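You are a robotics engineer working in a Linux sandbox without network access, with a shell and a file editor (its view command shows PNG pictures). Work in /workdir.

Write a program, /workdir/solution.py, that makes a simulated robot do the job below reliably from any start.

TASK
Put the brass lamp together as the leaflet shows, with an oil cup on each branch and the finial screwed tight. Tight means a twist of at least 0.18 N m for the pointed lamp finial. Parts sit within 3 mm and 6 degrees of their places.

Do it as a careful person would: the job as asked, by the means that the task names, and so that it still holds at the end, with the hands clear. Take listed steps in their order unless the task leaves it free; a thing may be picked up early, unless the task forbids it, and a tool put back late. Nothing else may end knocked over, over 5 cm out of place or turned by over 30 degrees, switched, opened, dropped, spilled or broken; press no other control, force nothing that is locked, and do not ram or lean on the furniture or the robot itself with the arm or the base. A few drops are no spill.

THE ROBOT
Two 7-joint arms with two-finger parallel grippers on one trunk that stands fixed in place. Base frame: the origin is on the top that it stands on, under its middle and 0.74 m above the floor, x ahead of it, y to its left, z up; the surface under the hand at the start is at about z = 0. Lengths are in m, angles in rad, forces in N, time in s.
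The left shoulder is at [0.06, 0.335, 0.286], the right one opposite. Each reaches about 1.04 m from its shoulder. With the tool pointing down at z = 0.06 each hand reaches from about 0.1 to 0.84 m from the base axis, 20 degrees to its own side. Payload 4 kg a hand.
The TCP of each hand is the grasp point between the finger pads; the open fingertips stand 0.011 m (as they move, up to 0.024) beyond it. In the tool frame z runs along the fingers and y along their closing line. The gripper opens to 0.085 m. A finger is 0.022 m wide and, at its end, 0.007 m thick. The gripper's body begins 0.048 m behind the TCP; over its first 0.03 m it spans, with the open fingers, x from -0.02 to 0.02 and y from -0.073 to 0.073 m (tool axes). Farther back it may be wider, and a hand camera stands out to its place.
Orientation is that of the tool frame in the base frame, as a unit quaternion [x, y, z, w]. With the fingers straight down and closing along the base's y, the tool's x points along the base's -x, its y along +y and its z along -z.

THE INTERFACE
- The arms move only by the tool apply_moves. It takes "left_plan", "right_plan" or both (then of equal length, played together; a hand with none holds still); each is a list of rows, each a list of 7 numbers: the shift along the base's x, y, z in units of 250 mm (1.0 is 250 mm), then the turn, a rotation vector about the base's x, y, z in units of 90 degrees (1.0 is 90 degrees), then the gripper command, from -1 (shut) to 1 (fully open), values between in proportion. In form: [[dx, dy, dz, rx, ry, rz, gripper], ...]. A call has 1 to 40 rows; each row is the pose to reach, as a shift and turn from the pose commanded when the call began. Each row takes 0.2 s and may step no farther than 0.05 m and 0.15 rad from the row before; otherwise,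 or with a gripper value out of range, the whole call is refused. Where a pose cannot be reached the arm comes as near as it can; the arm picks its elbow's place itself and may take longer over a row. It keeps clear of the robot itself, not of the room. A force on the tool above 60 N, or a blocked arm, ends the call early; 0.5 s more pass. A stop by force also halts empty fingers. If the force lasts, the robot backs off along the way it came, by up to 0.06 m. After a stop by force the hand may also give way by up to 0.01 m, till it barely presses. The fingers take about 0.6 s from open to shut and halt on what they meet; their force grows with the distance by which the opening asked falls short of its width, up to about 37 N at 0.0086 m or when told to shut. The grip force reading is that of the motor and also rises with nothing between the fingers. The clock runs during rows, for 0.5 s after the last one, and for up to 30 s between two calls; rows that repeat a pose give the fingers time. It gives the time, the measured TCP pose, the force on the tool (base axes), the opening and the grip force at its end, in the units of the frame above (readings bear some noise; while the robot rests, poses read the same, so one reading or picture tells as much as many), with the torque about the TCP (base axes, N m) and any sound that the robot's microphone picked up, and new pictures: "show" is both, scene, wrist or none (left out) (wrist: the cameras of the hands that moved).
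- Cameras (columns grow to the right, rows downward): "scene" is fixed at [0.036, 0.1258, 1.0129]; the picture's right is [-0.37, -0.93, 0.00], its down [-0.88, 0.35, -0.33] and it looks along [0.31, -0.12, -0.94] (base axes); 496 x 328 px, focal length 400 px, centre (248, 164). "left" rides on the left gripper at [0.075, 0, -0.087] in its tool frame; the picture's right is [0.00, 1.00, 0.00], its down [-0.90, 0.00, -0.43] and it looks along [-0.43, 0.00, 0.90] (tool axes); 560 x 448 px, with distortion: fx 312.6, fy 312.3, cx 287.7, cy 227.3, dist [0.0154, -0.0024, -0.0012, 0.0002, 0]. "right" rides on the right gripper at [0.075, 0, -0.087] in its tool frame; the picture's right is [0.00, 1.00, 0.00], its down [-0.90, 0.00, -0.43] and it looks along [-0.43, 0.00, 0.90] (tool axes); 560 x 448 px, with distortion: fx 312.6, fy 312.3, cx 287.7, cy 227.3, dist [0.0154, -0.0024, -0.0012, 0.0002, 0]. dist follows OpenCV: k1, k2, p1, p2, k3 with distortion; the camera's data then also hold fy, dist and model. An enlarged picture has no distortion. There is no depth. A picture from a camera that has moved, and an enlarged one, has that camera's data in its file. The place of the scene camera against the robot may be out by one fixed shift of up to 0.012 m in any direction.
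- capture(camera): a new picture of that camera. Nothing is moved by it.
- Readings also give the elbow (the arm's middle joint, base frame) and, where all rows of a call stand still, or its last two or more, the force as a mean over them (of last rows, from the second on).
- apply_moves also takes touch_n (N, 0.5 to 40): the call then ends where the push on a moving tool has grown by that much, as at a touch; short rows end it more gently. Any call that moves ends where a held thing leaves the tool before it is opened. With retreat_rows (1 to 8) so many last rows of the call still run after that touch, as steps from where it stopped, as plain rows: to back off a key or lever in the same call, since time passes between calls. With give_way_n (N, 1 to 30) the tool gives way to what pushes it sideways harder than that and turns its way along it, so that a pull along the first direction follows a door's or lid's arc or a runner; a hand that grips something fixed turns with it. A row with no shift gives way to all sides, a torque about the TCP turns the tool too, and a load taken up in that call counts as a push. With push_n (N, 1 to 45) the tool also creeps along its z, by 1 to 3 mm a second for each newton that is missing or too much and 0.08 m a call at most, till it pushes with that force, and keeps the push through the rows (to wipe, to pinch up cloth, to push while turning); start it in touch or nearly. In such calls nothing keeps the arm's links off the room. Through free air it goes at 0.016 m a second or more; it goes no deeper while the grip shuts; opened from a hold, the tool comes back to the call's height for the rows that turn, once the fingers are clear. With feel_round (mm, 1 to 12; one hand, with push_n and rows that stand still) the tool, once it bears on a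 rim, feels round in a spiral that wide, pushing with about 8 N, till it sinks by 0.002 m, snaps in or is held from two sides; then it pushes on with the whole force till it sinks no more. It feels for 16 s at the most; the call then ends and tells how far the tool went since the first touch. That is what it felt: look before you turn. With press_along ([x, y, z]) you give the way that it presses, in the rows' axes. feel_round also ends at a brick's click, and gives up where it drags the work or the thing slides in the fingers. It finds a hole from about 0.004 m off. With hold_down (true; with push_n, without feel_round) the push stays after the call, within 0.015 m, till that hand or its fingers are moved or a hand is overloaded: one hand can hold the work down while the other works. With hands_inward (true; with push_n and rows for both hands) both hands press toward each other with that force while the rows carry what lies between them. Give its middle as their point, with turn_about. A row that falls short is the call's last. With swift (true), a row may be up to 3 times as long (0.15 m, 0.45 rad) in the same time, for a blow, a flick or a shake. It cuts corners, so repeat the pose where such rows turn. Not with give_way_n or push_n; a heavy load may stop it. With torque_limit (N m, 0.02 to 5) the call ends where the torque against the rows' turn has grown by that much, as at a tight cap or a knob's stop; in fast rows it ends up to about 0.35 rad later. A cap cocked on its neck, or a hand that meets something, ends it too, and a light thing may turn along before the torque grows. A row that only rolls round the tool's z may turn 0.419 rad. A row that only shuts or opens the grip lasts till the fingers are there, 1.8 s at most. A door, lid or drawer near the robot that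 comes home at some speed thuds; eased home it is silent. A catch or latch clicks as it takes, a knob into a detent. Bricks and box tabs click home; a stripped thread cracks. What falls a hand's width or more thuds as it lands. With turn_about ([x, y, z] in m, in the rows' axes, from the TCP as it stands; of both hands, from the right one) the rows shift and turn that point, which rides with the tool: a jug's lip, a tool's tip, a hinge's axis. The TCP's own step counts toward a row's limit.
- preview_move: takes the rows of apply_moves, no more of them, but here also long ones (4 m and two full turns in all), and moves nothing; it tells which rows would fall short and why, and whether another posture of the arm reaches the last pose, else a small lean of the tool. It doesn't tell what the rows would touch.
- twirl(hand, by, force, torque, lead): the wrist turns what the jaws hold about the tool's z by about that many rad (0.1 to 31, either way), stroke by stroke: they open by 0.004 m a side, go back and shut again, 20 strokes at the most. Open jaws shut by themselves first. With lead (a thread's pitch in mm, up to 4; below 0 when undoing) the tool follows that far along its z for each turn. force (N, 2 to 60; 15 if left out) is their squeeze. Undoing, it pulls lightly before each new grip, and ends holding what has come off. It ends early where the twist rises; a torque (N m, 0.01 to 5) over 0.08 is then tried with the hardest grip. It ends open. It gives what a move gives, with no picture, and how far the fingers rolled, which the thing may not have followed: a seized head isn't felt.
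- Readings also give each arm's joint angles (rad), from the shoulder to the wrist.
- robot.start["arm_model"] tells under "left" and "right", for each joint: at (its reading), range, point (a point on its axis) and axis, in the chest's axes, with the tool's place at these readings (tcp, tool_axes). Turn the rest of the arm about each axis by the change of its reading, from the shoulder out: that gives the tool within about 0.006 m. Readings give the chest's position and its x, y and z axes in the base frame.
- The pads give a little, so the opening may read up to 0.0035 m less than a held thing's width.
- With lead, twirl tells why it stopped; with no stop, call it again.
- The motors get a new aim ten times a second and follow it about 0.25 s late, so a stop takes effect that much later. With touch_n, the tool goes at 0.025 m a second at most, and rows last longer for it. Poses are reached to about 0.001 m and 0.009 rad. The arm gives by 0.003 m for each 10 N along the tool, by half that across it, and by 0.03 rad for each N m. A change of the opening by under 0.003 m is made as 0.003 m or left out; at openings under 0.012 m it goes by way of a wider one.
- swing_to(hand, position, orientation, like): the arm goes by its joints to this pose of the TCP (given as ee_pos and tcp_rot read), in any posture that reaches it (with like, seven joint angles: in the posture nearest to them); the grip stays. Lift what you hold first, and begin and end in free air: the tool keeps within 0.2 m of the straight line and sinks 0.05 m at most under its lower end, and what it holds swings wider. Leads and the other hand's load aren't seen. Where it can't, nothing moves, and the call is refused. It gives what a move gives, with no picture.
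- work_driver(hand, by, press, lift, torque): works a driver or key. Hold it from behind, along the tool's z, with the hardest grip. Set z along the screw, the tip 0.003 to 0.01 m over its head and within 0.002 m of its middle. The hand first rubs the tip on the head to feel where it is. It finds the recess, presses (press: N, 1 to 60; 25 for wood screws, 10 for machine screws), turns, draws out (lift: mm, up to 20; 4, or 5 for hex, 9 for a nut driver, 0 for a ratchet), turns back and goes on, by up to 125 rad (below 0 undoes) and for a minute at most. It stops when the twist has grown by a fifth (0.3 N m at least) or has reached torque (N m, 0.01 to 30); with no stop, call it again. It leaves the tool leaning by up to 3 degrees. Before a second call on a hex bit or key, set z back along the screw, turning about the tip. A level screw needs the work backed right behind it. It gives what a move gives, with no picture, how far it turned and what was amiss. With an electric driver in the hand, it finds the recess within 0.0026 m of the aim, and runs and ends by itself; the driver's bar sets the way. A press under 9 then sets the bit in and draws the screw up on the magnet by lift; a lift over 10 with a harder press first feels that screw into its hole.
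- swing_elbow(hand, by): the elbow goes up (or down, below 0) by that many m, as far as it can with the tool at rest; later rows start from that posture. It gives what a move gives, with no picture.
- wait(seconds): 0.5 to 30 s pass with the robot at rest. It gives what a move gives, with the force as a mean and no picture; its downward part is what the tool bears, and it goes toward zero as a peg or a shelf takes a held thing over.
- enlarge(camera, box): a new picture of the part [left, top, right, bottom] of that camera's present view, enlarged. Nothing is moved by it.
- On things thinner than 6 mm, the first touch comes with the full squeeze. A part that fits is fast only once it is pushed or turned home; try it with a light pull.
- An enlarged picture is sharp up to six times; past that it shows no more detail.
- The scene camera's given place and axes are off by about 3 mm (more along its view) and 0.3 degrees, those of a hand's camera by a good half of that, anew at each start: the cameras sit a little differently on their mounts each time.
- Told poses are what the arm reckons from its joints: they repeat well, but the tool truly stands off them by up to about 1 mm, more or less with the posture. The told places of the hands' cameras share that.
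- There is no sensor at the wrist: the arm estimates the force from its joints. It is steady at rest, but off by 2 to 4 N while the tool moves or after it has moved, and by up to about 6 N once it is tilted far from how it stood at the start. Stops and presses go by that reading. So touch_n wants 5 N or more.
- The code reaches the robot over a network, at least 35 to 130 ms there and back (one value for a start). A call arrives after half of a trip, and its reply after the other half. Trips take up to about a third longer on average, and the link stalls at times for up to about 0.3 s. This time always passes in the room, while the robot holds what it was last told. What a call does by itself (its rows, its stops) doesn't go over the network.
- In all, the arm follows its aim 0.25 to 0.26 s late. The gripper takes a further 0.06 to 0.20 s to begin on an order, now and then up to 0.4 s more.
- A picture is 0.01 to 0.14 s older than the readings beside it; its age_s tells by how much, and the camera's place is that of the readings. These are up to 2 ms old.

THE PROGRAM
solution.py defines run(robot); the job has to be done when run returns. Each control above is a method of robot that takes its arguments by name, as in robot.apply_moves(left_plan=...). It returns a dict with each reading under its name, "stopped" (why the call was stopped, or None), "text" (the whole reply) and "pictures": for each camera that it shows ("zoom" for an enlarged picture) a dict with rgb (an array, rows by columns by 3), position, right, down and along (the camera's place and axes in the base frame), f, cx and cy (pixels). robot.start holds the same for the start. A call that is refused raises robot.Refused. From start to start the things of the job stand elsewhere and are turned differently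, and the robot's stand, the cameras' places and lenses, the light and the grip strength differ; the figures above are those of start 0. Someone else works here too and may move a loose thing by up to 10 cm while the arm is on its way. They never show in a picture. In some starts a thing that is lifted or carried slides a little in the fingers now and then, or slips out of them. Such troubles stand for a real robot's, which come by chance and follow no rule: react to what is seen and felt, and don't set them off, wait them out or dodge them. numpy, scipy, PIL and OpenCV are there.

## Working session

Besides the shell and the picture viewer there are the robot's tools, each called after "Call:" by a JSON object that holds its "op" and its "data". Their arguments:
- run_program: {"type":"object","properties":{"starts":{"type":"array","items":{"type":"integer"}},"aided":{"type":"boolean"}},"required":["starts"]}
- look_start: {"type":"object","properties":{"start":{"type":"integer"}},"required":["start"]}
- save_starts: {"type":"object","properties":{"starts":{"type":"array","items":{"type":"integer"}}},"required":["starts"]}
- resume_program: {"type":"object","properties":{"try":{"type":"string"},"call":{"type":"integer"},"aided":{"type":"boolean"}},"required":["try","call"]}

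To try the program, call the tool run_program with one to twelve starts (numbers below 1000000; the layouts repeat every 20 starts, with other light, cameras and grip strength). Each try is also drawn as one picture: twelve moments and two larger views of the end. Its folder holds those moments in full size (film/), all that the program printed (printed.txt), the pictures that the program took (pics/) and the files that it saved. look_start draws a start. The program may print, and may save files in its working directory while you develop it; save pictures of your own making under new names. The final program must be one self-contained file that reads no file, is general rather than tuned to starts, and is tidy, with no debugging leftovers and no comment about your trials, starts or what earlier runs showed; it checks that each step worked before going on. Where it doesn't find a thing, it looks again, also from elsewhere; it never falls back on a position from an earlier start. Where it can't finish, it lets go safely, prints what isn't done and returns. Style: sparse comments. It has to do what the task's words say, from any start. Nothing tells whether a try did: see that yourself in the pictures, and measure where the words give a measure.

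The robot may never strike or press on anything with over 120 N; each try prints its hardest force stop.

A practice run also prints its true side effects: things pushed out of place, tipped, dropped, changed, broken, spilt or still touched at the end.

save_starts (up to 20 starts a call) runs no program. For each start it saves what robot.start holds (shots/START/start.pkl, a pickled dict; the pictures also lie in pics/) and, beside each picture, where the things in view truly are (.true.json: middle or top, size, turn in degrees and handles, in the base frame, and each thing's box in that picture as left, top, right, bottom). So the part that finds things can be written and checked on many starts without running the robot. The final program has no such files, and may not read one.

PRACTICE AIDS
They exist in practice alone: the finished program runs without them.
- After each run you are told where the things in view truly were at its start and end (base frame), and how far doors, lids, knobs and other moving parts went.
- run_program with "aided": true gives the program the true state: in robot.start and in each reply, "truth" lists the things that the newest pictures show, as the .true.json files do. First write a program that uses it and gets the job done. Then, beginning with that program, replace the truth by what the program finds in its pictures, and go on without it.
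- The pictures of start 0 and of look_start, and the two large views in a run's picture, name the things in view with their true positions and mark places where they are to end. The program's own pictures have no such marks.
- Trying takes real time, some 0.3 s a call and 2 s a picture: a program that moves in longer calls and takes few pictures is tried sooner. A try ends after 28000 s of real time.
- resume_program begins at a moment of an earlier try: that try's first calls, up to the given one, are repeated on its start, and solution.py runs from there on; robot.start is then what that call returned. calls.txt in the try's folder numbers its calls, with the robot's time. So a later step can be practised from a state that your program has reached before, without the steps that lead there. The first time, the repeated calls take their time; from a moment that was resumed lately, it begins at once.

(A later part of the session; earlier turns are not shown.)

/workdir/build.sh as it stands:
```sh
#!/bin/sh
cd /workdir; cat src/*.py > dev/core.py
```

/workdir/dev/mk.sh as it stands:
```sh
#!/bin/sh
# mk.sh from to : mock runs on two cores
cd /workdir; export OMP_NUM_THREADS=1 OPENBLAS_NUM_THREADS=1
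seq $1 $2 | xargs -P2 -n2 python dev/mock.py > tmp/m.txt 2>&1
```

```bash
cd /workdir && cat src/g_bench.py
```

```text
# ---------------------------------------------------------------- the bench: what is where, and getting about

ORDER = ["thick stem", "hub", *["branch"] * 5, *["cup"] * 5, "slim stem", "bowl", "finial"]
SEAT = {"thick stem": 36, "hub": 92, "slim stem": 112, "bowl": 162, "finial": 182}   # mm above the foot's sole
FIRST_DEPTH = 0.66   # how far ahead the hands go before the wall has been seen
SPOTS = {"left": [(0.42, 0.27), (0.42, 0.08), (0.26, 0.08), (0.28, 0.27), (0.26, 0.46), (0.42, 0.46)],
         "right": [(0.42, -0.31), (0.42, -0.1), (0.26, -0.1), (0.28, -0.31), (0.26, -0.52), (0.42, -0.52)]}


class Bench:
    def __init__(self, link):
        self.robot = Robot(link)
        self.trays, self.lamp, self.loose, self.wall = [], [], [], None
        self.held = {}        # hand: (thing, its pose in the tool frame)
        self.failures = []    # (hand, place) of takings that went wrong
        self.stale = True     # whether things may lie elsewhere than known
        self.surveys = 0
        self.setbacks = 0     # since the last step that was done

    def whim(self, count):
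        """Random costs, so that a plan that has failed is not simply repeated."""
        return DICE.uniform(0, min(0.5 * self.setbacks, 3), count)

    def missing(self):
        return list((collections.Counter(ORDER) - collections.Counter(thing.name for thing in self.lamp)).elements())

    def fitted(self, name):
        return [thing for thing in self.lamp if thing.name == name]

    def seats(self, name):
        """Where parts of that kind go: (what carries it, its pose on that)."""
        if name == "branch":
            return [(hub, spin(Z, k * 72 * DEG) @ shift(SLOT, 0, 20 * MM)) for hub in self.fitted("hub") for k in range(5)]
        if name == "cup":
            return [(branch, shift(*DISC)) for branch in self.fitted("branch")]
        return [(self.lamp[0], shift(z=SEAT[name] * MM))]

    def free_seats(self, name):
        return [(carrier, offset) for carrier, offset in self.seats(name)
                if all(apart(thing.pose, carrier.pose @ offset)[0] > 0.015 for thing in self.fitted(name))]

    def seat_of(self, thing):
        return min((carrier.pose @ offset for carrier, offset in self.seats(thing.name)), key=lambda seat: apart(seat, thing.pose)[0])

    def sits(self, thing):
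        """Whether the part's pose is that of a seat; the finial may still stand high on its thread."""
        off = inverse(self.seat_of(thing)) @ thing.pose
        off[2, 3] -= np.clip(off[2, 3], 0, THREAD * (thing.name == "finial"))
        return np.linalg.norm(off[:3, 3]) < (0.003 if thing.name == "branch" else 0.005) and lean(off) < 6 * DEG

    def admit(self, thing):
        """Counts the part to the lamp, on the nearest seat and with its own play there."""
        seat = self.seat_of(thing)
        play = inverse(seat) @ thing.pose
        keep = {"cup": [1, 1, 0], "finial": [0, 0, 1]}.get(thing.name, [0, 0, 0])
        thing.pose = seat @ shift(*play[:3, 3] * keep) @ spin(Z, heading(play))
        thing.pose = thing.pose @ SAG if thing.name == "branch" else thing.pose
        self.lamp += [thing] * (thing not in self.lamp)

    def near(self, thing):
        return [other for other in self.trays + self.lamp + self.loose if other is not thing
                and np.linalg.norm(other.middle() - thing.middle()) < other.shape.radius + thing.shape.radius + 0.05]

    def off_axis(self, thing):
        return np.linalg.norm((thing.middle() - self.lamp[0].middle())[:2])

    def floor(self, points):
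        height = np.zeros(len(points))
        for shape, pose in self.trays:
            height[(np.abs(carry(inverse(pose), points)) < shape.points.max(0))[:, :2].all(1)] = TRAY_FLOOR
        return height

    def load(self, hand):
        """What the hand holds, at its present pose."""
        thing, inside = self.held[hand]
        thing.pose = self.robot.tool(hand) @ inside
        return thing

    def bulk(self, hand, spacing=0.025, without=None):
        """Points on the gripper and on what it holds, in the tool frame."""
        points = gripper_cloud(round(self.robot.gap(hand), 3), spacing)
        if hand in self.held and self.load(hand) is not without:
            points = np.r_[points, carry(self.held[hand][1], self.load(hand).shape.landmarks(40))]
        return points

    def space(self, hand, without=None, alone=False):
        """The hand's surroundings, with the other arm where it is or, if `alone`, parked."""
        if self.wall is None:
            space = Space(hand, np.zeros((1, 3)), HEADROOM, FIRST_DEPTH)
        else:
            clouds = [self.wall] + [tray.cloud()[tray.cloud()[:, 2] > TRAY_FLOOR + MM] for tray in self.trays]
            clouds += [thing.cloud() for thing in self.lamp + self.loose if thing is not without]
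            space = Space(hand, np.vstack(clouds), 0, max(self.wall[:, 0].max(), FIRST_DEPTH))
        other = OTHER[hand]
        if alone:
            return space.beside(PARKED, np.zeros((0, 3)))
        return space.beside(self.robot.joints(other), carry(self.robot.tool(other), self.bulk(other, 0.007, without)))

    def swing(self, hand, goal):
        for q in self.space(hand).route(self.robot.joints(hand), goal, self.bulk(hand)):
            self.robot.swing(hand, q)

    def travel(self, plan):
        """Brings the hand to the start of a planned path, in the posture planned."""
        self.swing(plan.hand, plan.joints[0])
        self.robot.go(plan.hand, plan.path[0], rest=1)

    def reach(self, hand, tools, costs=0):
        """Brings the hand to one of these poses in free air."""
        space = self.space(hand)
        costs = costs + squeeze(space.hand_room(tools, self.bulk(hand)), 0.01, 0.04) + 0.3 * self.whim(len(tools))
        plan = space.choose(tools[:, None], costs, [[self.robot.gap(hand)]] * len(tools), self.robot.joints(hand))
        if plan is None:
            raise Setback(f"the {hand} hand cannot get there")
        self.travel(plan)

    def park(self, hand):
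        q = self.robot.joints(hand)
        if np.abs(q - PARKED)[:6].max() > 0.25:
            self.swing(hand, np.r_[PARKED[:6], np.clip(q[6], -2.5, 2.5)])

    def overlook(self, hand, x, y):
        """Brings the camera high over this spot, looking down and back toward the robot."""
        yaws, tilts = np.array(list(itertools.product([180, 160, 200, 135, 225], [-5, -15, 5]))).T
        tools = pointing(yaws * DEG, tilts * DEG)
        self.park(OTHER[hand])
        self.reach(hand, moved(tools, [x, y, 0.44] - carry(tools, LENS[None, :3, 3])[:, 0]),
                   np.abs(yaws - 180) / 40 + np.abs(tilts + 5) / 15)

    def look(self, hand, points, margin=0.008, at=None):
        """An enlarged picture of the points. What the hands hold counts as in the way, unless it is looked `at`."""
        view = self.robot.look(hand, points, margin)
        view.hiding += [tuple(self.load(h)) for h in self.held if self.load(h) is not at]
        return view

    def calibrate(self):
        for hand in HANDS:
            self.robot.go(hand, moved(self.robot.tool(hand), (0.36 - self.robot.tool(hand)[2, 3]) * Z), opening=WIDEST)
        for hand in HANDS:
            for attempt in itertools.count():
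                try:
                    self.robot.calibrate(hand)
                    break
                except Setback:
                    if attempt == 3:
                        raise
                    self.overlook(hand, *SPOTS[hand][attempt + 1])

    def survey(self):
        """Finds the trays, the leaflet, the lamp and the parts that are loose; each time from other places."""
        robot, stops = self.robot, []
        offset = 0.04 * np.array([np.sin(2.4 * self.surveys), np.sin(1.3 * self.surveys)])
        self.surveys += 1
        for hand in HANDS:
            robot.grip(hand, WIDEST)
            for spot in SPOTS[hand] + offset:
                with contextlib.suppress(Setback):
                    self.overlook(hand, *spot)
                    stops.append((hand, spot, robot.enlarge(hand)))
        views = [view for _, _, view in stops]
        self.lamp = find_lamp(views, self.lamp or [Thing("foot", np.eye(4))])
        self.trays = find_trays(views)
        earlier, self.loose = self.loose, []
        if self.wall is None:
            self.wall = find_leaflet(views, self.lamp[0].pose[:3, 3])
        else:
            self.inspect()
        clumps = find_clumps(views, self.lamp, self.wall)
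        zooms = [[] for _ in clumps]
        for hand, spot, view in stops[::-1]:
            wanted = [k for k, clump in enumerate(clumps) if view in showing(views, clump.mean(0), 3)]
            with contextlib.suppress(Setback):
                if wanted:
                    self.overlook(hand, *spot)
                for k in wanted:
                    zooms[k].append(robot.look(hand, np.r_[clumps[k] * [1, 1, 0], clumps[k] + 0.02 * Z], 0.02))
        dump("survey", views, clumps, zooms)
        lacking = collections.Counter(self.missing())
        found = self.loose + name_clumps(clumps, zooms, list(lacking), self.trays + self.lamp + self.loose, earlier)
        self.loose = [thing for name in lacking for thing in [t for t in found if t.name == name][:lacking[name]]]
        self.stale = False

    def follow_lamp(self, views, around=()):
        """Brings the lamp's pose up to date from these views."""
        foot = self.lamp[0].pose
        pose, score = fit(views, joined(self.lamp, foot), upright(foot), spread([3, 3, 1], 0.15, 3),
                          [("colour", reach) for reach in (6, 4, 2.5, 1.5, 1)], around)
        log("lamp", score, difference(foot, pose) * [1e3, 1e3, 1e3, 57, 57, 57])
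        dump("lamp", views, [(joined(self.lamp, foot), pose)])
        if score < 0.4:
            self.stale = True
            raise Setback("the lamp is not where it was")
        for thing in self.lamp:
            thing.pose = pose @ inverse(foot) @ thing.pose

    def locate(self, thing, views, sigma, drift=0.003):
        """The pose of a part of the lamp, and the share of its outline that the views bear out."""
        pose, score = fit(views, thing.shape, thing.pose, sigma, NEAR, self.near(thing), drift=drift)
        log("locate", thing.name, score, difference(thing.pose, pose) * [1e3, 1e3, 1e3, 57, 57, 57])
        dump("locate", views, [(thing.shape, pose, self.near(thing))])
        return pose, score

    def inspect(self):
        """Looks round the lamp: gives up branches and cups that have left their seats, and admits parts found on one."""
        foot, views = self.lamp[0].pose, []
        hand = "left" if foot[1, 3] > 0 else "right"
        self.robot.grip(hand, WIDEST)
        for offset in [(0.06, 0.08), (0.1, 0), (0.06, -0.08), (0.02, 0)]:
            self.overlook(hand, *foot[:2, 3] + offset)
            views.append(self.look(hand, carry(foot @ spin(Z, np.arange(8.0)), np.array([[0.11, 0, 0.15]]))[:, 0]))
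        self.follow_lamp(views)
        for thing in self.fitted("cup") + self.fitted("branch"):
            thing.pose, score = self.locate(thing, views, spread(2, 2, 3))
            if score > 0.35 and self.sits(thing):
                self.admit(thing)
            else:
                self.lamp.remove(thing)
                self.loose += [thing] * (score > 0.55)
        for name in self.missing():
            variants = {"hub": spin(Z, np.arange(0, 72, 12) * DEG), "branch": [SAG],
                        "finial": [np.eye(4), shift(z=THREAD)]}
            things = [Thing(name, carrier.pose @ offset @ variant)
                      for carrier, offset in self.free_seats(name) for variant in variants.get(name, [np.eye(4)])]
            pose, score = max((self.locate(thing, views, spread(2, 2, 6)) for thing in things), key=lambda pair: pair[1])
            if score < 0.55 or not self.sits(Thing(name, pose)):
                break
            self.admit(Thing(name, pose))
```

```bash
cd /workdir && sed -n 1,250p src/h_job.py
```

```text
# ---------------------------------------------------------------- the job

DETOUR = {"stand": 1.5, "relay": 2.5, "shift": 10}   # what it costs to change the grip on a part
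PLAY = {"foot": spread([1.5, 1.5, 0.7], 0.1, 1), "hub": spread([1.2, 1.2, 0.7], 0.5, 3), "branch": spread([1, 1, 0.7], 0.8, 2.5)}
SPAN = 0.15   # parts nearer to the lamp than this are taken first, as its branches will overhang them
SNUG, FIRM = 0.24, 0.33   # N m: the twist that the finial has to hold, and that it is given if the grip allows
SLIDES = [np.r_[x, 0, z, 0, angle, 0] * [MM, MM, MM, DEG, DEG, DEG]
          for x, z in [(0, 0), (6, 0), (-6, 0), (0, 6), (0, -5), (0, 12)] for angle in (0, 14, -14, 30, -30)]


class Job(Bench):
    tight = checked = False

    @contextlib.contextmanager
    def retreating(self, hand, *poses):
        """After a setback the hand leaves by these poses; it opens first unless it holds a part."""
        try:
            yield
        except Setback:
            if hand not in self.held:
                self.robot.grip(hand, max(self.robot.opening[hand], self.robot.gap(hand) + 0.007))
            self.robot.move(hand, *poses, stride=0.02)
            raise

    # ------------------------------------------------------------ planning

    def plan_placing(self, space, name, tool, width, near=None):
        """How to bring the part to a seat with the tool at that pose on it; the choice is (carrier, pose on it)."""
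        options = [(carrier, offset @ turned) for carrier, offset in self.free_seats(name) for turned in symmetries(name)]
        poses = np.array([upright(carrier.pose @ offset) for carrier, offset in options])
        rise = ROD_TOP + 0.03 - poses[0, 2, 3] - SHAPES[name].points[:, 2].min() + 0.03 * (name == "finial")
        plan = space.choose(place_paths(poses @ tool, rise), tilt_cost(poses @ tool) + self.whim(len(poses)),
                            [openings(width)] * len(poses), near, 8, lambda i: carry(poses[i], SHAPES[name].cloud))
        return plan and plan._replace(choice=options[plan.choice])

    def placing_costs(self, hand, name, without=None):
        space = self.space(hand, without, True)
        plans = [grasp.fits and self.plan_placing(space, name, grasp.tool, grasp.width) for grasp in grasps_for(name)]
        return np.array([plan.cost if plan else np.inf for plan in plans])

    def plan_picking(self, hand, thing, cost_of, limit):
        """The best way to take the thing, given a cost for each grasp's index, or else by any pinch.

        The choice is (grasp, whether to go in along the fingers).
        """
        options = []
        turns = symmetries(thing.name) if cost_of else np.eye(4)[None]
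        for index, grasp in enumerate(grasps_for(thing.name) if cost_of else rough_grasps(thing)):
            tools = thing.pose @ turns @ grasp.tool
            floor = np.maximum(*(self.floor((tools @ shift(y=side * grasp.width))[:, :3, 3]) for side in (0.5, -0.5)))
            shut, wide, narrow = (gripper_height(tools, gap) - floor for gap in (grasp.width, *openings(grasp.width)))
            costs = 0.4 * squeeze(np.minimum(shut, narrow), 0.3 * MM, 3 * MM) + grasp.cost + tilt_cost(tools) + self.whim(1)
            for k in np.nonzero((tools[:, 2, 2] < -0.45) & (costs < limit))[0]:
                options.append((costs[k] + (cost_of(index) if cost_of else 0), grasp._replace(tool=turns[k] @ grasp.tool),
                                openings(grasp.width)[int(wide[k] < 1.5 * MM):]))
        options = [option for option in options if option[0] < limit]
        best, space, own = None, self.space(hand, thing, True), thing.cloud()
        for straight in (False, True) if options else ():
            costs, grasps, widths = zip(*options)
            plan = space.choose(pick_paths(thing.pose @ np.array([grasp.tool for grasp in grasps]), straight),
                                np.add(costs, 0.1 * straight), widths, self.robot.joints(hand),
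                                best.cost if best else limit, lambda i: own)
            best = plan._replace(choice=(grasps[plan.choice], straight)) if plan else best
        return best

    def plan_fetching(self, name):
        """The best way to take such a part so that it can be fitted, if need be after a change of grip."""
        things = [thing for thing in self.loose if thing.name == name]
        misfit = next(filter(raised, things), None)
        placing = {hand: self.placing_costs(hand, name, misfit) for hand in HANDS}
        costs = {
            "direct": lambda hand, k: placing[hand][k],
            "stand": lambda hand, k: standing_cost(name, *grasps_for(name)[k][:2]),
            "relay": lambda hand, k: min((cost + placing[OTHER[hand]][j] for cost, j, _ in takers_after(name, k)), default=np.inf)}
        best, limit = None, 40
        for way, hand, thing in itertools.product([*costs, "shift"], HANDS, [misfit] if misfit else things):
            if way == "stand" and lean(thing.pose) < 20 * DEG:
                continue
            toll = DETOUR.get(way, 0) + 9 * covered(thing, self.loose) + 6 * (self.off_axis(thing) > SPAN)
            toll += 2 * sum(hand == h and np.linalg.norm(place - thing.middle()) < 0.02 for h, place in self.failures)
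            cost_of = way in costs and functools.cache(functools.partial(costs[way], hand))
            plan = toll < limit and self.plan_picking(hand, thing, cost_of, min(limit - toll, 12))
            if plan:
                best, limit = (thing, plan), plan.cost + toll
                log("option", way, hand, limit)
        if best is None:
            self.stale, self.setbacks = True, self.setbacks + 3
            raise Setback(f"no {name} can be taken")
        return best

    def plan_meeting(self, giver):
        """Where the other hand can take the part over: the plans of both; the taker's choice is its grasp."""
        robot, taker, (thing, inside) = self.robot, OTHER[giver], self.held[giver]
        placing = self.placing_costs(taker, thing.name)
        options = sorted(((cost + placing[index], grasp) for cost, index, grasp in
                          takers(thing.name, inverse(inside), robot.gap(giver), 15, 1.5 * MM)), key=lambda pair: pair[0])
        angles = np.array(list(itertools.product(range(0, 360, 30), (20, 45, 70, 90), range(0, 360, 30)))) * DEG
        attitudes = pointing(angles[:, 0], angles[:, 1]) @ spin(Z, angles[:, 2])
        spots = np.array(list(itertools.product((0.22, 0.33), np.arange(-0.3, 0.31, 0.1), (0.14, 0.21, 0.32))))
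        rating = 4 * spots[:, 2] + 10 * np.maximum(0.2 - np.linalg.norm((spots - self.lamp[0].middle())[:, :2], axis=1), 0)
        poses = np.concatenate([moved(attitudes, spot - carry(attitudes, carry(inside, thing.shape.middle)[None])[:, 0])
                                for spot in spots])
        spaces = {hand: self.space(hand, alone=True) for hand in HANDS}
        rating = np.repeat(rating, len(attitudes)) + path_postures(giver, poses[:, None])[1].min(1) + self.whim(len(poses))
        best, limit = None, 12
        for cost, grasp in options[:12:2]:
            tools = poses @ inside @ grasp.tool
            ratings = cost + rating + np.where(tools[:, 2, 2] < 0.1, path_postures(taker, tools[:, None])[1].min(1), np.inf)
            for i in np.argsort(ratings)[:150]:
                if ratings[i] + 0.5 > limit:
                    break
                if spaces[giver].hand_room(poses[i], self.bulk(giver)) < 0.035:
                    continue
                give = spaces[giver].choose(np.array([[poses[i], poses[i] @ shift(z=-0.07)]]), 0, [[robot.gap(giver) + 0.01]])
                take = give and spaces[taker].beside(give.joints[0], carry(poses[i], self.bulk(giver, 0.007, thing))).choose(
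                    pick_paths(tools[i:i + 1], True), 0, [openings(grasp.width)])
                if take and ratings[i] + 0.3 * (give.cost + take.cost) < limit:
                    best, limit = (give, take._replace(choice=grasp)), ratings[i] + 0.3 * (give.cost + take.cost)
        return best

    def plan_resting(self, hand, standing):
        """How to put the held part on a free spot, upright or else as it hangs; the choice is its pose there."""
        (thing, inside), space = self.held[hand], self.space(hand)
        yaws = spin(Z, np.arange(0, 360, 20) * DEG)
        attitudes = yaws if standing else yaws @ pointing(0, 0) @ inside
        points = carry(attitudes, thing.shape.points)
        bases = np.c_[(points.min(1) + points.max(1))[:, :2] / 2, points[..., 2].min(1)]
        spots = GROUND[::8, ::8].reshape(-1, 3)
        known = np.array([other.middle() for other in self.trays + self.lamp])[:, 1]
        spots = spots[(np.abs(spots[:, 0] - 0.3) < 0.14) & (np.abs(spots[:, 1] - known.mean()) < np.ptp(known) / 2 + 0.1)]
        room = cKDTree(self.space(hand, alone=True).cloud[:, :2]).query(spots[:, :2])[0] - np.ptp(points[0, :, :2], axis=0).max() / 2
        floors = self.floor(spots)
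        costs = squeeze(room, 0.012, 0.06) + 2 * (floors == 0) + np.abs(spots - [0.33, self.lamp[0].pose[1, 3], 0]) @ [10, 1, 0]
        best = np.argsort(costs)[:25]
        poses = np.concatenate([moved(attitudes, spots[k] + floors[k] * Z - bases) for k in best])
        plan = space.choose(pick_paths(poses @ inverse(inside), False)[:, 1:], np.repeat(costs[best], len(yaws)) + self.whim(len(poses)),
                            [openings(self.robot.gap(hand))] * len(poses), self.robot.joints(hand))
        return plan and plan._replace(choice=poses[plan.choice])

    # ------------------------------------------------------------ taking and holding

    def refit(self, thing, views):
        """Brings a free part's pose up to date from close views."""
        around, before = self.near(thing), thing.pose
        sigma = spread([3, 3, 1.5], 1, 4) if lean(before) < 3 * DEG and thing.name != "branch" else spread(3, 5, 5)
        pose, score = max((fit(views, thing.shape, before, sigma, stages, around) for stages in (NEAR, WIDE[:3] + NEAR[1:])),
                          key=lambda result: result[1])
        like = 1 if raised(thing) else likeness(views, thing.shape, pose, around)
        log("refit", thing.name, score, like, difference(before, pose) * [1e3, 1e3, 1e3, 57, 57, 57])
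        dump("refit", views, [(thing.shape, pose, around)])
        if score < 0.5 or score * like < 0.2:
            self.stale = True
            raise Setback(f"the {thing.name} is not where it was")
        thing.pose = pose
        if np.linalg.norm(carry(before, thing.shape.middle) - thing.middle()) > 0.009 or apart(before, pose)[1] > 12 * DEG:
            raise Setback(f"the {thing.name} has moved")

    def check_hold(self, hand):
        if hand in self.held and self.robot.gap(hand) < 0.003:
            thing, _ = self.held.pop(hand)
            self.stale = True
            raise Setback(f"the {thing.name} has slipped out of the {hand} hand")

    def feel(self, hand, least=0.45):
        """Finds how the part sits in the hand; returns how far that has changed, as distance and angle."""
        self.check_hold(hand)
        thing, tool, before = self.load(hand), self.robot.tool(hand), self.held[hand][1]
        view, around = self.look(hand, thing.cloud(), at=thing), self.near(thing)
        pose, score = fit([view], thing.shape, thing.pose, spread(1.5, 4, 4), NEAR, around, drift=0)

        def evidence(result):
            return (result[1] - 0.3) * len(view.outline(thing.shape, result[0], around)[0])

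        if score < 0.68:
            view = self.look(hand, thing.cloud(), 0.025, at=thing)
            trials = [fit([view], thing.shape, start, spread(4, 8, 8), [("colour", r) for r in (6, 4, 2.5)], around, drift=0)
                      for start in [pose] + [nudged(tool, slide) @ before for slide in SLIDES]]
            other = max((fit([view], thing.shape, start, spread(2, 4, 4), NEAR, around, drift=0)
                         for start, _ in sorted(trials, key=evidence)[-5:]), key=evidence)
            if other[1] > score + 0.08 and evidence(other) > 1.2 * evidence((pose, score)):
                pose, score = other
        log("feel", thing.name, self.robot.gap(hand), score, difference(thing.pose, pose) * [1e3, 1e3, 1e3, 57, 57, 57])
        dump("feel", [view], [(thing.shape, pose)])
        if score < least:
            self.stale = True
            raise Setback(f"it is unclear what the {hand} hand holds")
        self.held[hand] = thing, inverse(tool) @ pose
        return apart(before, self.held[hand][1])

    def close_in(self, thing, plan, grasp, straight):
        """Looks at the part from the plan's first poses, goes in and shuts the fingers on it. Returns the path."""
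        robot, hand = self.robot, plan.hand
        robot.grip(hand, plan.opening)
        self.travel(plan)
        views = [self.look(hand, thing.cloud(), 0.012, thing)]
        robot.go(hand, plan.path[1], rest=1)
        self.refit(thing, views + [self.look(hand, thing.cloud(), 0.012, thing)])
        path = pick_paths(thing.pose @ grasp.tool, straight)
        with self.retreating(hand, path[2], path[1]):
            robot.hit(hand, path[2])
            for _ in range(2):
                if not robot.move(hand, path[-1], touch_n=7, rest=1):
                    break
            log("in", difference(path[-1], robot.tool(hand)) * [1e3, 1e3, 1e3, 57, 57, 57], robot.force(hand))
            if apart(robot.tool(hand), path[-1])[0] > 0.003:
                self.stale = self.setbacks > 0
                raise Setback(f"the fingers met something on their way to the {thing.name}")
            gap = robot.grip(hand, 0)
            log("grip", gap, grasp.width, robot.reading[hand + "_grip_force"], robot.force(hand))
            if not -0.004 < gap - grasp.width < 0.004 or gap < 0.003:
                robot.grip(hand, plan.opening)
                self.stale = True
                raise Setback(f"the fingers missed the {thing.name}")
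        self.held[hand] = thing, inverse(robot.tool(hand)) @ thing.pose
        return path

    def fetch(self, name):
        robot = self.robot
        thing, plan = self.plan_fetching(name)
        hand = plan.hand
        log("pick", name, hand, plan.cost, plan.opening, plan.choice[0][1:], plan.choice[1], (np.pi - lean(plan.path[-1])) / DEG, thing.middle(), lean(thing.pose) / DEG, plan.joints[0])
        self.park(OTHER[hand])
        self.failures.append((hand, thing.middle()))
        path = self.close_in(thing, plan, *plan.choice)
        self.failures.pop()
        self.loose.remove(thing)
        threaded = self.off_axis(thing) < 0.02
        top = moved(robot.aim[hand], (ROD_TOP + 0.02 - thing.pose[2, 3]) * Z) if threaded else path[1]
        with self.retreating(hand, top):
            robot.go(hand, moved(robot.aim[hand], 0.025 * Z), stride=0.008)
            robot.go(hand, top, stride=0.02, rest=1)
        self.feel(hand)

    def relay(self, give, take):
        """Passes the part from one hand to the other."""
        robot, giver, taker = self.robot, give.hand, take.hand
        log("relay", giver, give.cost, take.cost, give.path[0][:3, 3], give.path[0][:3, 2], take.path[-1][:3, 2], give.joints[0], take.joints[0])
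        self.park(taker)
        self.travel(give)
        if (self.feel(giver) > (0.003, 5 * DEG)).any():
            raise Setback("the part has slid in the fingers")
        self.close_in(self.load(giver), take, take.choice, True)
        del self.held[giver]
        robot.grip(giver, robot.gap(giver) + 0.01)
        robot.move(giver, robot.aim[giver] @ shift(z=-0.07), stride=0.015)
        self.park(giver)
        self.feel(taker)

    def can_stand(self, hand):
```

```bash
cd /workdir && sed -n 251,500p src/h_job.py
```

```text
        thing, inside = self.held[hand]
        return np.isfinite(standing_cost(thing.name, inverse(inside), self.robot.gap(hand), 68 * DEG))

    def set_down(self, hand):
        robot, thing = self.robot, self.load(hand)
        self.park(OTHER[hand])
        plan = self.can_stand(hand) and self.plan_resting(hand, True)
        standing, plan = bool(plan), plan or self.plan_resting(hand, False)
        if plan is None:
            raise Setback(f"there is no place to put the {thing.name} down")
        log("rest", thing.name, standing, plan.cost, plan.choice[:3, 3])
        self.travel(plan)
        self.feel(hand, 0)
        final = plan.choice @ inverse(self.held[hand][1])
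        with self.retreating(hand, plan.path[0]):
            robot.go(hand, moved(final, 0.04 * Z))
            robot.move(hand, moved(final, -0.0005 * Z if standing else -0.01 * Z), touch_n=7, rest=1)
            self.check_hold(hand)
        log("rested", difference(final, robot.tool(hand)) * [1e3, 1e3, 1e3, 57, 57, 57], robot.force(hand))
        self.loose.append(self.load(hand))
        self.stale |= not standing
        self.let_go(hand, plan.opening, plan.path[0])

    def let_go(self, hand, opening, away):
        self.robot.grip(hand, opening)
        self.held.pop(hand, None)
        self.robot.move(hand, moved(self.robot.aim[hand], 0.025 * Z), stride=0.008)
        self.robot.move(hand, moved(self.robot.aim[hand], (away[2, 3] - self.robot.aim[hand][2, 3]) * Z), rest=1)

    # ------------------------------------------------------------ fitting

    def lower(self, hand, depth, force):
        """Goes straight down by that much or till it bears; after each touch it goes on from where it was guided to."""
        robot = self.robot
        bottom = robot.aim[hand][2, 3] - depth
        for _ in range(4):
            before = robot.aim[hand]
            stopped = robot.move(hand, moved(before, (bottom - before[2, 3]) * Z), touch_n=force, rest=1)
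            self.check_hold(hand)
            log("down", (robot.tool(hand)[2, 3] - bottom) * 1e3, (robot.tool(hand) - before)[:3, 3] * 1e3, robot.force(hand))
            if not stopped or robot.tool(hand)[2, 3] - bottom < 0.003 or apart(before, robot.tool(hand))[0] < 0.5 * MM:
                break

    def place(self, plan):
        robot, hand, (carrier, offset) = self.robot, plan.hand, plan.choice
        thing, planned = self.held[hand]
        log("place", thing.name, hand, plan.cost, plan.opening, (np.pi - lean(plan.path[-1])) / DEG, plan.joints[0])
        self.travel(plan)
        rise = plan.path[2][2, 3] - plan.path[-1][2, 3]
        entry = {"branch": 0.0196, "cup": 0.0095}.get(thing.name) or ROD_TOP - SEAT[thing.name] * MM
        mouth = carrier.cloud()[np.linalg.norm(carrier.cloud() - (carrier.pose @ offset)[:3, 3] - entry * Z, axis=1) < 0.055]
        whole, close = [], []
        for pose in plan.path[:2]:
            robot.go(hand, pose, rest=1)
            whole.append(self.look(hand, np.vstack([part.cloud() for part in self.lamp])))
            close.append(self.look(hand, mouth))
        self.follow_lamp(whole)
        seat = upright(self.locate(carrier, close, PLAY[carrier.name])[0] @ offset)

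        def over(height):
            return moved(seat, height * Z) @ inverse(self.held[hand][1])

        robot.go(hand, over(rise), rest=1)
        with self.retreating(hand, robot.aim[hand]):
            for attempt in range(4):
                self.feel(hand, 0.3)
                if (apart(planned, self.held[hand][1]) > (0.004, 6 * DEG)).any():
                    raise Setback(f"the {thing.name} has slid in the fingers")
                robot.go(hand, over(entry + 0.008), rest=1)
                self.feel(hand, 0.2)
                seat = upright(self.locate(carrier, close + [self.look(hand, mouth)], PLAY[carrier.name],
                                           np.array([0.004, 0.004, 0]))[0] @ offset)
                seat = moved(seat, level(DICE.normal(size=3)) * 0.6 * MM * max(attempt - 1, 0))
                robot.hit(hand, over(entry + 0.004))
                self.lower(hand, entry + 0.004 + (0 if thing.name == "cup" else 1.5 * MM), 8 + 2 * attempt)
                self.feel(hand, 0.2)
                left = self.load(hand).pose[2, 3] - seat[2, 3]
                log("held at", difference(seat, thing.pose) * [1e3, 1e3, 1e3, 57, 57, 57])
                if left < {"branch": 0.002, "finial": THREAD + 0.002}.get(thing.name, 0.004):
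                    break
                robot.move(hand, moved(robot.aim[hand], (entry + 0.008 - left) * Z), stride=0.01, rest=1)
            else:
                raise Setback(f"the {thing.name} does not go on")
        self.admit(thing)
        self.let_go(hand, plan.opening, plan.path[2])
        self.verify(hand, thing)

    def verify(self, hand, thing):
        """Looks from the hand's present height whether the part sits in its place; if not, it counts as loose."""
        robot, whole, close = self.robot, [], []
        for pose in place_paths(robot.aim[hand], 0, 0)[:2]:
            robot.move(hand, pose, rest=1)
            whole.append(self.look(hand, np.vstack([part.cloud() for part in self.lamp])))
            close.append(self.look(hand, thing.cloud()))
        self.lamp.remove(thing)
        self.follow_lamp(whole, [thing])
        thing.pose, score = self.locate(thing, close, spread([2, 2, 3], 2, 3))
        log("placed", thing.name, score, (inverse(self.seat_of(thing)) @ thing.pose)[:3, 3] * 1e3, lean(inverse(self.seat_of(thing)) @ thing.pose) / DEG)
        if score < 0.45 or not self.sits(thing):
            self.loose.append(thing)
            self.stale = score < 0.45 or thing.name == "finial"
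            raise Setback(f"the {thing.name} does not sit in its place")
        self.admit(thing)

    def tighten(self):
        """Screws down the finial, which stands on its thread."""
        robot, (finial,) = self.robot, self.fitted("finial")
        plans = [self.plan_picking(hand, finial, lambda k: 0 if grasps_for("finial")[k].fits else np.inf, 10) for hand in HANDS]
        if not any(plans):
            raise Setback("the finial cannot be reached")
        plan = min(filter(None, plans), key=lambda plan: plan.cost)
        hand = plan.hand
        self.park(OTHER[hand])
        self.close_in(finial, plan, *plan.choice)
        del self.held[hand]
        start, high = robot.aim[hand], finial.pose[2, 3] - self.seat_of(finial)[2, 3]
        rolled = []

        def twirl(by, torque):
            stopped = robot.call("twirl", hand=hand, by=by, lead=1, torque=torque)
            rolled.append(robot.reading["fingers rolled"])
            log("twirl", torque, rolled[-1], robot.reading["strokes"], stopped, robot.force(hand))
            sunk = min(sum(rolled) / (2 * np.pi) * MM, high)
            robot.go(hand, start @ shift(z=sunk) @ spin(Z, heading(inverse(start) @ robot.tool(hand))), opening=plan.opening)
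            return "twist" in (stopped or "")

        with self.retreating(hand, moved(start, 0.07 * Z)):
            for _ in range(7):
                if twirl(13, SNUG):
                    twirl(1, FIRM)
                    if twirl(1, SNUG):
                        break
            else:
                raise Setback("the finial does not come tight")
        self.let_go(hand, plan.opening, moved(start, 0.06 * Z))
        finial.pose = self.seat_of(finial)
        self.verify(hand, finial)
        self.tight = finial.pose[2, 3] - self.seat_of(finial)[2, 3] < THREAD / 2
        if not self.tight:
            raise Setback("the finial is stiff but not down")

    def deliver(self, hand):
        """Fits the held part, or else changes the grip on it."""
        robot, (thing, inside) = self.robot, self.held[hand]
        self.park(OTHER[hand])
        tool = inverse(inside)
        centred = np.pi - lean(tool) < 4 * DEG and np.linalg.norm(tool[:2, 3]) < 0.0025
        plan = (centred or thing.name != "finial") and self.plan_placing(self.space(hand), thing.name, tool, robot.gap(hand), robot.joints(hand))
        if plan:
            self.place(plan)
        elif self.can_stand(hand):
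            self.set_down(hand)
        else:
            plans = self.plan_meeting(hand)
            if not plans:
                self.set_down(hand)
                raise Setback(f"the {thing.name} cannot be fitted with this grip")
            self.relay(*plans)

    def advance(self):
        """Takes the next action toward the next step."""
        name, hand = next(iter(self.missing()), None), next(iter(self.held), None)
        self.check_hold(hand)
        if hand and (self.stale or self.load(hand).name != name):
            self.set_down(hand)
        elif hand:
            self.deliver(hand)
        elif self.stale:
            self.survey()
        elif any(thing.name == name for thing in self.loose):
            self.fetch(name)
        elif name:
            self.stale = True
            raise Setback(f"no {name} is to be seen")
        elif not self.tight:
            self.tighten()
        else:
            self.stale = True
            self.inspect()
            self.checked = not self.missing()

    def assemble(self):
        self.calibrate()
        reached, actions = 0, 0
        while not self.checked and self.setbacks < 12 and actions < 40:
            try:
                self.advance()
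            except Setback as setback:
                log("SETBACK", setback)
                self.setbacks += 1
            actions += 1
            if len(self.lamp) + self.tight > reached:
                reached, actions, self.setbacks = len(self.lamp) + self.tight, 0, 0

    def finish(self):
        """Puts down what is still held and takes the hands away."""
        for hand in [*self.held] * 3:
            with contextlib.suppress(Setback):
                self.check_hold(hand)
                if hand in self.held:
                    self.set_down(hand)
        for hand in HANDS:
            with contextlib.suppress(Setback):
                self.park(hand)


def raised(thing):
    """Whether the thing is too high up to lie on the table, a tray or the rack."""
    return thing.middle()[2] > 0.06


def standing_cost(name, tool, width, steepest=62 * DEG):
    """What it costs to stand the part up with the tool at that pose on it."""
    possible = name != "branch" and np.pi - lean(tool) < steepest and abs(tool[2, 1]) < 0.2
    return 1.5 * tilt_cost(tool) + squeeze(gripper_height(tool, width + 0.007), 2 * MM) if possible else np.inf


def covered(thing, others):
    """Whether another thing lies on this one."""
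    own = thing.cloud()
    tree = cKDTree(own[:, :2])
    for cloud in (other.cloud() for other in others if other is not thing):
        far, index = tree.query(cloud[:, :2], distance_upper_bound=1.5 * MM)
        if np.isfinite(far).sum() > 5 and (cloud[np.isfinite(far), 2] - own[index[np.isfinite(far)], 2]).mean() > 0.004:
            return True
    return False


def run(robot):
    job = Job(robot)
    try:
        job.assemble()
    except Setback as setback:
        print(f"Cannot begin: {setback}.")
    finally:
        job.finish()
    undone = [f"{name} not fitted" for name in job.missing()] + ["finial not tight"] * (not job.tight)
    print("The lamp is together and the finial is tight." if job.checked else
          "Not done: " + ", ".join(undone or ["the last look at the lamp"]) + ".")
```

```bash
cd /workdir && ./build.sh && cat dev/mock.py && cat dev/dbg.py && cat dev/sum.sh dev/lg.sh dev/tr.sh
```

```text
"""kinematic stand-in for planner tests: perfect sight, my own crude drop physics"""
import sys,time,traceback; sys.path.insert(0,'/workdir/dev')
import core,mujoco
from dbg import *
def hulls(name):
    s=SHAPES[name]
    if name=='branch':
        from scipy.sparse import coo_matrix; from scipy.sparse.csgraph import connected_components
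        f=s.faces; n=len(s.points); k,l=connected_components(coo_matrix((np.ones(2*len(f)),(np.r_[f[:,0],f[:,1]],np.r_[f[:,1],f[:,2]])),(n,n)),directed=False)
        out=[s.points[l==i] for i in range(k)]; d=out.pop(); return out+[d[d[:,2]<0.0116],d[(d[:,2]>0.0114)&(np.hypot(d[:,0]-.066,d[:,1])<.004)]]
    if name=='foot': return [s.points[s.points[:,2]<0.026],s.points[np.hypot(*s.points[:,:2].T)<0.005]]
    if 'tray' in name:
        x,y,_=s.points.max(0)/MM
        b=[(-x,x,-y,y,-4,4),(-x,5-x,-y,y,0,14),(x-5,x,-y,y,0,14),(-x,x,-y,5-y,0,14),(-x,x,y-5,y,0,14)]+[(16,46.5,-122,122,4,34)]*(name=='branch tray')
        return [box(*k)[0]*MM for k in b]
    return [s.points]
def drop(thing,others,rng,kick=0):
    A=[];G=[];n=0
    def geoms(t,T):
        nonlocal n; o=''
        for h in hulls(t.name):
            n+=1; A.append(f'<mesh name="m{n}" maxhullvert="64" vertex="{" ".join(f"{v:.5f}" for v in carry(T,h).ravel())}"/>'); o+=f'<geom type="mesh" mesh="m{n}"/>'
        return o
    st=''.join(geoms(t,t.pose) for t in others if t is not thing and np.linalg.norm((t.middle()-thing.middle())[:2])<t.shape.radius+0.15); me=geoms(thing,np.eye(4))
    m=mujoco.MjModel.from_xml_string(f'<mujoco><option timestep="0.001"/><default><geom condim="6" friction="0.6 0.002 0.0004" solref="0.004 1" density="5000"/></default><asset>{"".join(A)}</asset><worldbody><geom type="plane" size="2 2 1"/>{st}<body><freejoint/>{me}</body></worldbody></mujoco>')
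    d=mujoco.MjData(m); d.qpos[:3]=thing.pose[:3,3]; d.qpos[3:]=np.roll(Rotation.from_matrix(thing.pose[:3,:3]).as_quat(),1); d.qvel[3:]=rng.normal(0,0.2+kick,3)
    mujoco.mj_step(m,d,2000)
    T=shift(*d.qpos[:3]); T[:3,:3]=Rotation.from_quat(np.roll(d.qpos[3:],-1)).as_matrix(); T[2,3]-=min(carry(T,thing.shape.points)[:,2].min(),0); thing.pose=T; stood(thing)
class MR(Robot):
    def __init__(s): s.q={h:PARKED.copy() for h in HANDS}; s.g={h:WIDEST for h in HANDS}; s.opening=dict(s.g); s.reading=collections.defaultdict(float); s.swings=0; s.width=0
    aim=property(lambda s:{h:s.tool(h) for h in HANDS})
    def tool(s,h): return skeleton(h,s.q[h])[2]
    def joints(s,h): return s.q[h]
    def gap(s,h): return s.g[h]
    def force(s,h): return np.zeros(3)
    def call(s,*a,**k): return 'twist'
    def swing(s,h,q): s.swings+=np.abs(q-s.q[h]).max(); s.q[h]=q
    def move(s,h,*goals,opening=None,**k):
        if opening is not None: s.opening[h]=s.g[h]=min(opening,WIDEST) if opening else s.width
        for g in goals:
            for T in between(s.tool(h),g,np.linspace(0,1,4)[1:]):
                q=postures(h,T); c=np.abs(q-s.q[h])[:,:3].max(1)+9*(np.abs(q)>LIMIT).any(1)
                if c.min()>5: return None
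                s.q[h]=q[c.argmin()]
class MJ(Job):
    def __init__(s,real,rng,slip):
        s.__dict__.update(real.__dict__); s.robot=MR(); s.held={}; s.failures=[]; s.rng=rng; s.slip=slip; s.air=[]; s.setbacks=0; s.stale=False
    def calibrate(s): pass
    def look(s,*a,**k): pass
    def refit(s,*a): pass
    def follow_lamp(s,*a): pass
    def inspect(s): pass
    def locate(s,t,*a): return t.pose,1
    def close_in(s,t,plan,g,st): s.robot.width=g.width; return super().close_in(t,plan,g,st)
    def feel(s,h,*a):
        t=s.load(h)
        if not a and s.rng.random()<s.slip and t.middle()[2]<0.2 and np.linalg.norm((t.middle()-s.lamp[0].middle())[:2])>0.12:
            s.robot.g[h]=0; t.pose=moved(t.pose,-0.04*Z); s.loose.append(t); s.air.append((t,8)); s.check_hold(h)
        return np.zeros(2)
    def lower(s,h,depth,f): s.robot.move(h,moved(s.robot.tool(h),-(depth-0.0015)*Z))
    def set_down(s,h):
        t=s.load(h); super().set_down(h)
        if s.stale: t.pose=moved(t.pose,0.0101*Z); s.air.append((t,0))
    def survey(s):
        for t,k in s.air: drop(t,s.trays+s.lamp+s.loose,s.rng,k)
        s.air=[]; s.stale=False
        for h in HANDS: s.robot.grip(h,WIDEST); s.overlook(h,*SPOTS[h][0])
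def make(seed,slip=0.1):
    rng=np.random.default_rng(seed); s=3+seed%6; job=MJ(state('021',s,175),rng,slip)
    job.loose+=[t for t,_ in state('021',s,175).held.values()]
    tray=[t for t in job.trays if t.name=='branch tray'][0]
    br=[t for t in job.loose if t.name=='branch']; job.loose=[t for t in job.loose if t not in br]
    for t in br:
        while True:
            T=shift(*carry(tray.pose,np.array([rng.uniform(-.11,.11),rng.uniform(-.14,.14),.09]))); T[:3,:3]=Rotation.random(random_state=rng.integers(1e9)).as_matrix()
            t.pose=T@shift(*-t.shape.middle); drop(t,job.trays+job.lamp+job.loose,rng,3)
            if t.middle()[2]<0.05 and np.linalg.norm((t.middle()-job.lamp[0].middle())[:2])>0.09 and t.middle()[0]<0.47: break
        job.loose.append(t)
    return job
if __name__=='__main__':
    for seed in map(int,sys.argv[1:]):
        ev=[]; t0=time.time()
        def log(*a):
            if a[0]=='SETBACK':
                ev.append('!'+str(a[1])[:34]+'@'+traceback.extract_tb(a[1].__traceback__)[2 if len(traceback.extract_tb(a[1].__traceback__))>2 else -1].name)
                if 'slipped' not in str(a[1]): pickle.dump(job,open(f'/workdir/tmp/mock_{seed}_{sum(e[0]=="!" for e in ev)}.pkl','wb'))
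            elif a[0]=='pick': ev.append(f'{a[1][:2]}{a[2][0].upper()}{a[3]:.0f}')
            elif a[0] in('relay','rest'): ev.append(a[0])
        core.log=log
        job=make(seed); job.assemble()
        print(seed,'OK' if job.checked else 'FAIL',f'{time.time()-t0:.0f}s sw{job.robot.swings:.0f}',' '.join(e for e,_ in itertools.groupby(ev)).replace('the ','').replace(' has slipped out of ','~')[:330],flush=True)
import sys; sys.path.insert(0,'/workdir/dev')
import pickle, numpy as np, cv2
from core import *
np.set_printoptions(precision=3,suppress=True,linewidth=160)
def draw(v,things,label='',rot=False):
    im=v.rgb[:,:,::-1].copy()
    for t in things:
        shape,pose=t[:2]
        l,n,c=v.outline(shape,pose,t[2] if len(t)>2 else (),500)
        for p,k in zip(v.project(carry(pose,l))[0],c):
            im[int(round(p[1])),int(round(p[0]))]=(0,0,255) if k else (255,0,255)
            cv2.circle(im,(int(p[0]*16),int(p[1]*16)),10,(0,0,255) if k else (255,0,255),-1,cv2.LINE_AA,4)
    if rot: im=cv2.rotate(im,cv2.ROTATE_180)
    cv2.putText(im,label,(4,16),0,0.5,(0,255,0),1)
    return im
def grid(ims,cols,out='/workdir/tmp/a.png',sc=1):
    h=max(i.shape[0] for i in ims); w=max(i.shape[1] for i in ims); rows=(len(ims)+cols-1)//cols
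    M=np.zeros((rows*h,cols*w,3),np.uint8)
    for k,i in enumerate(ims): M[k//cols*h:k//cols*h+i.shape[0],k%cols*w:k%cols*w+i.shape[1]]=i if i.ndim==3 else i[...,None]
    if sc!=1: M=cv2.resize(M,None,fx=sc,fy=sc,interpolation=cv2.INTER_AREA)
    cv2.imwrite(out,M)
def LV(n,hand='left'): return View(pickle.load(open(n+'.pkl','rb'))[0],hand,np.eye(4),[])
def show(T): return f"{(T[:3,3]*1000).round(2)} ypr {Rotation.from_matrix(T[:3,:3]).as_euler('ZYX',degrees=True).round(1)}"
def load8(s):
    p,corr=pickle.load(open('/workdir/tmp/fing.pkl','rb'))
    d=pickle.load(open(f'/workdir/runs/008_start{s}/data.pkl','rb'))
    for n,v in d:
        v.camera=v.tool@LENS@corr[s,v.hand]; v.hiding=[(gripper_shape(v.gap),v.tool)]
    return [v for n,v in d if n=='full'],[v for n,v in d if n=='zoom']
def truth(s):
    import json
    return json.load(open(f'/workdir/shots/{s%20}/pics/000_scene.true.json'))['things']
NM={'small oil cup':'cup','five-slot lamp hub':'hub','wide oil bowl':'bowl','thick lamp stem':'thick stem','slim lamp stem':'slim stem','lamp foot':'foot','lamp branch':'branch','pointed lamp finial':'finial'}
def compare(things,tr):
    out=[]
    for t in tr:
        if t['name'] not in NM: continue
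        c=[(np.linalg.norm(x.middle()-t['centre']),x) for x in things if x.name==NM[t['name']]]
        d,x=min(c,key=lambda p:p[0]) if c else (9,None)
        if d>0.003 or abs(lean(x.pose)/DEG-t['tilt'])>6: out.append(f"{NM[t['name']]} {t['centre']} tilt {t['tilt']}: off {d*1e3:.0f} {lean(x.pose)/DEG if x else 0:.0f}")
    return out
def state(run,s,n):
    import glob
    f=max((int(x.split('_')[-1][:-4]),x) for x in glob.glob(f'/workdir/runs/{run}_start{s}/state_*.pkl') if int(x.split('_')[-1][:-4])<=n)[1]
    job=pickle.load(open(f,'rb'))[1]
    for t in job.trays+job.lamp+job.loose+[t for t,_ in job.held.values()]: t.shape=SHAPES[t.name]
    return job
def lastsurvey(run,s,n):
    import glob
    return pickle.load(open(max((int(x.split('survey')[-1][:-4]),x) for x in glob.glob(f'/workdir/runs/{run}_start{s}/survey*.pkl') if int(x.split('survey')[-1][:-4])<=n)[1],'rb'))
#!/bin/sh
for d in /workdir/runs/$1_start*; do echo "== $(basename $d) $(tail -1 $d/log.txt | cut -c1-60) $(tail -1 $d/printed.txt | cut -c1-40)"; grep -E 'SETBACK|EXC|SOUND' $d/log.txt | sed -E 's/ < advance.*//; s/; the commanded pose[^)]*//; s/stopped (in row [0-9]+ )?\([a-z ]*\): //; s/ [0-9]+s [0-9]+r\] SETBACK/]/' | uniq -c -f1 | sed -E 's/^ +1 //; s/^ +/x/' | cut -c1-${2:-150}; done
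#!/bin/sh
# lg.sh run start from to : log lines between calls
awk -v a=$3 -v b=$4 '{n=substr($1,2)+0; if(n>=a&&n<=b) print}' /workdir/runs/$1_start$2/log.txt | grep -v 'STATE\|force on the tool changed\| option \| clump ' | sed -E 's/ [0-9]+s [0-9]+r\]/]/; s/ +/ /g' | cut -c1-${5:-150}
#!/bin/sh
awk -v a=$3 -v b=$4 '{if($1!="miss"){n=$1+0}; if(n>=a&&n<=b&&$1!="miss") print}' /workdir/runs/$1_start$2/trace.txt | sed -E 's/ +/ /g' | cut -c1-${5:-170}
```

```bash
cd /workdir && time sh dev/mk.sh 0 3; cat tmp/m.txt
```

```text
2 OK 95s sw98 huR0 brR2 relay brL3 relay brR4 relay brR4 relay brL1 rest !branch cannot be fitted with t@deliver brL4 relay cuR0 !cup~rig@fetch cuR0 cuR1 slL1 boL0 fiR1 rest fiR0
0 OK 104s sw104 huL1 brR3 relay brL7 relay brL2 relay brR5 relay brL1 rest !branch cannot be fitted with t@deliver brR4 relay cuL0 !cup~lef@fetch cuR0 !cup~rig@fetch cuR0 cuR2 !cup~rig@fetch cuR1 rest !cup cannot be fitted with this@deliver cuR1 relay slL0 boL0 fiL1
3 OK 71s sw73 huL1 !hub~lef@fetch huR1 brL4 relay brR3 relay brL4 relay brL2 relay cuR0 slR0 boR0 fiL2 rest fiR1
1 OK 111s sw96 thR1 huR0 brR1 relay brL4 relay brL7 !branch~@fetch brL4 relay brR1 relay brL1 relay cuR0 cuR1 slR0 boR0 !bowl~ri@fetch boR1 fiR1 rest fiR1 !finial~@fetch fiR1 rest fiR1
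real	3m35.536s
user	6m17.519s
sys	0m2.165s
```

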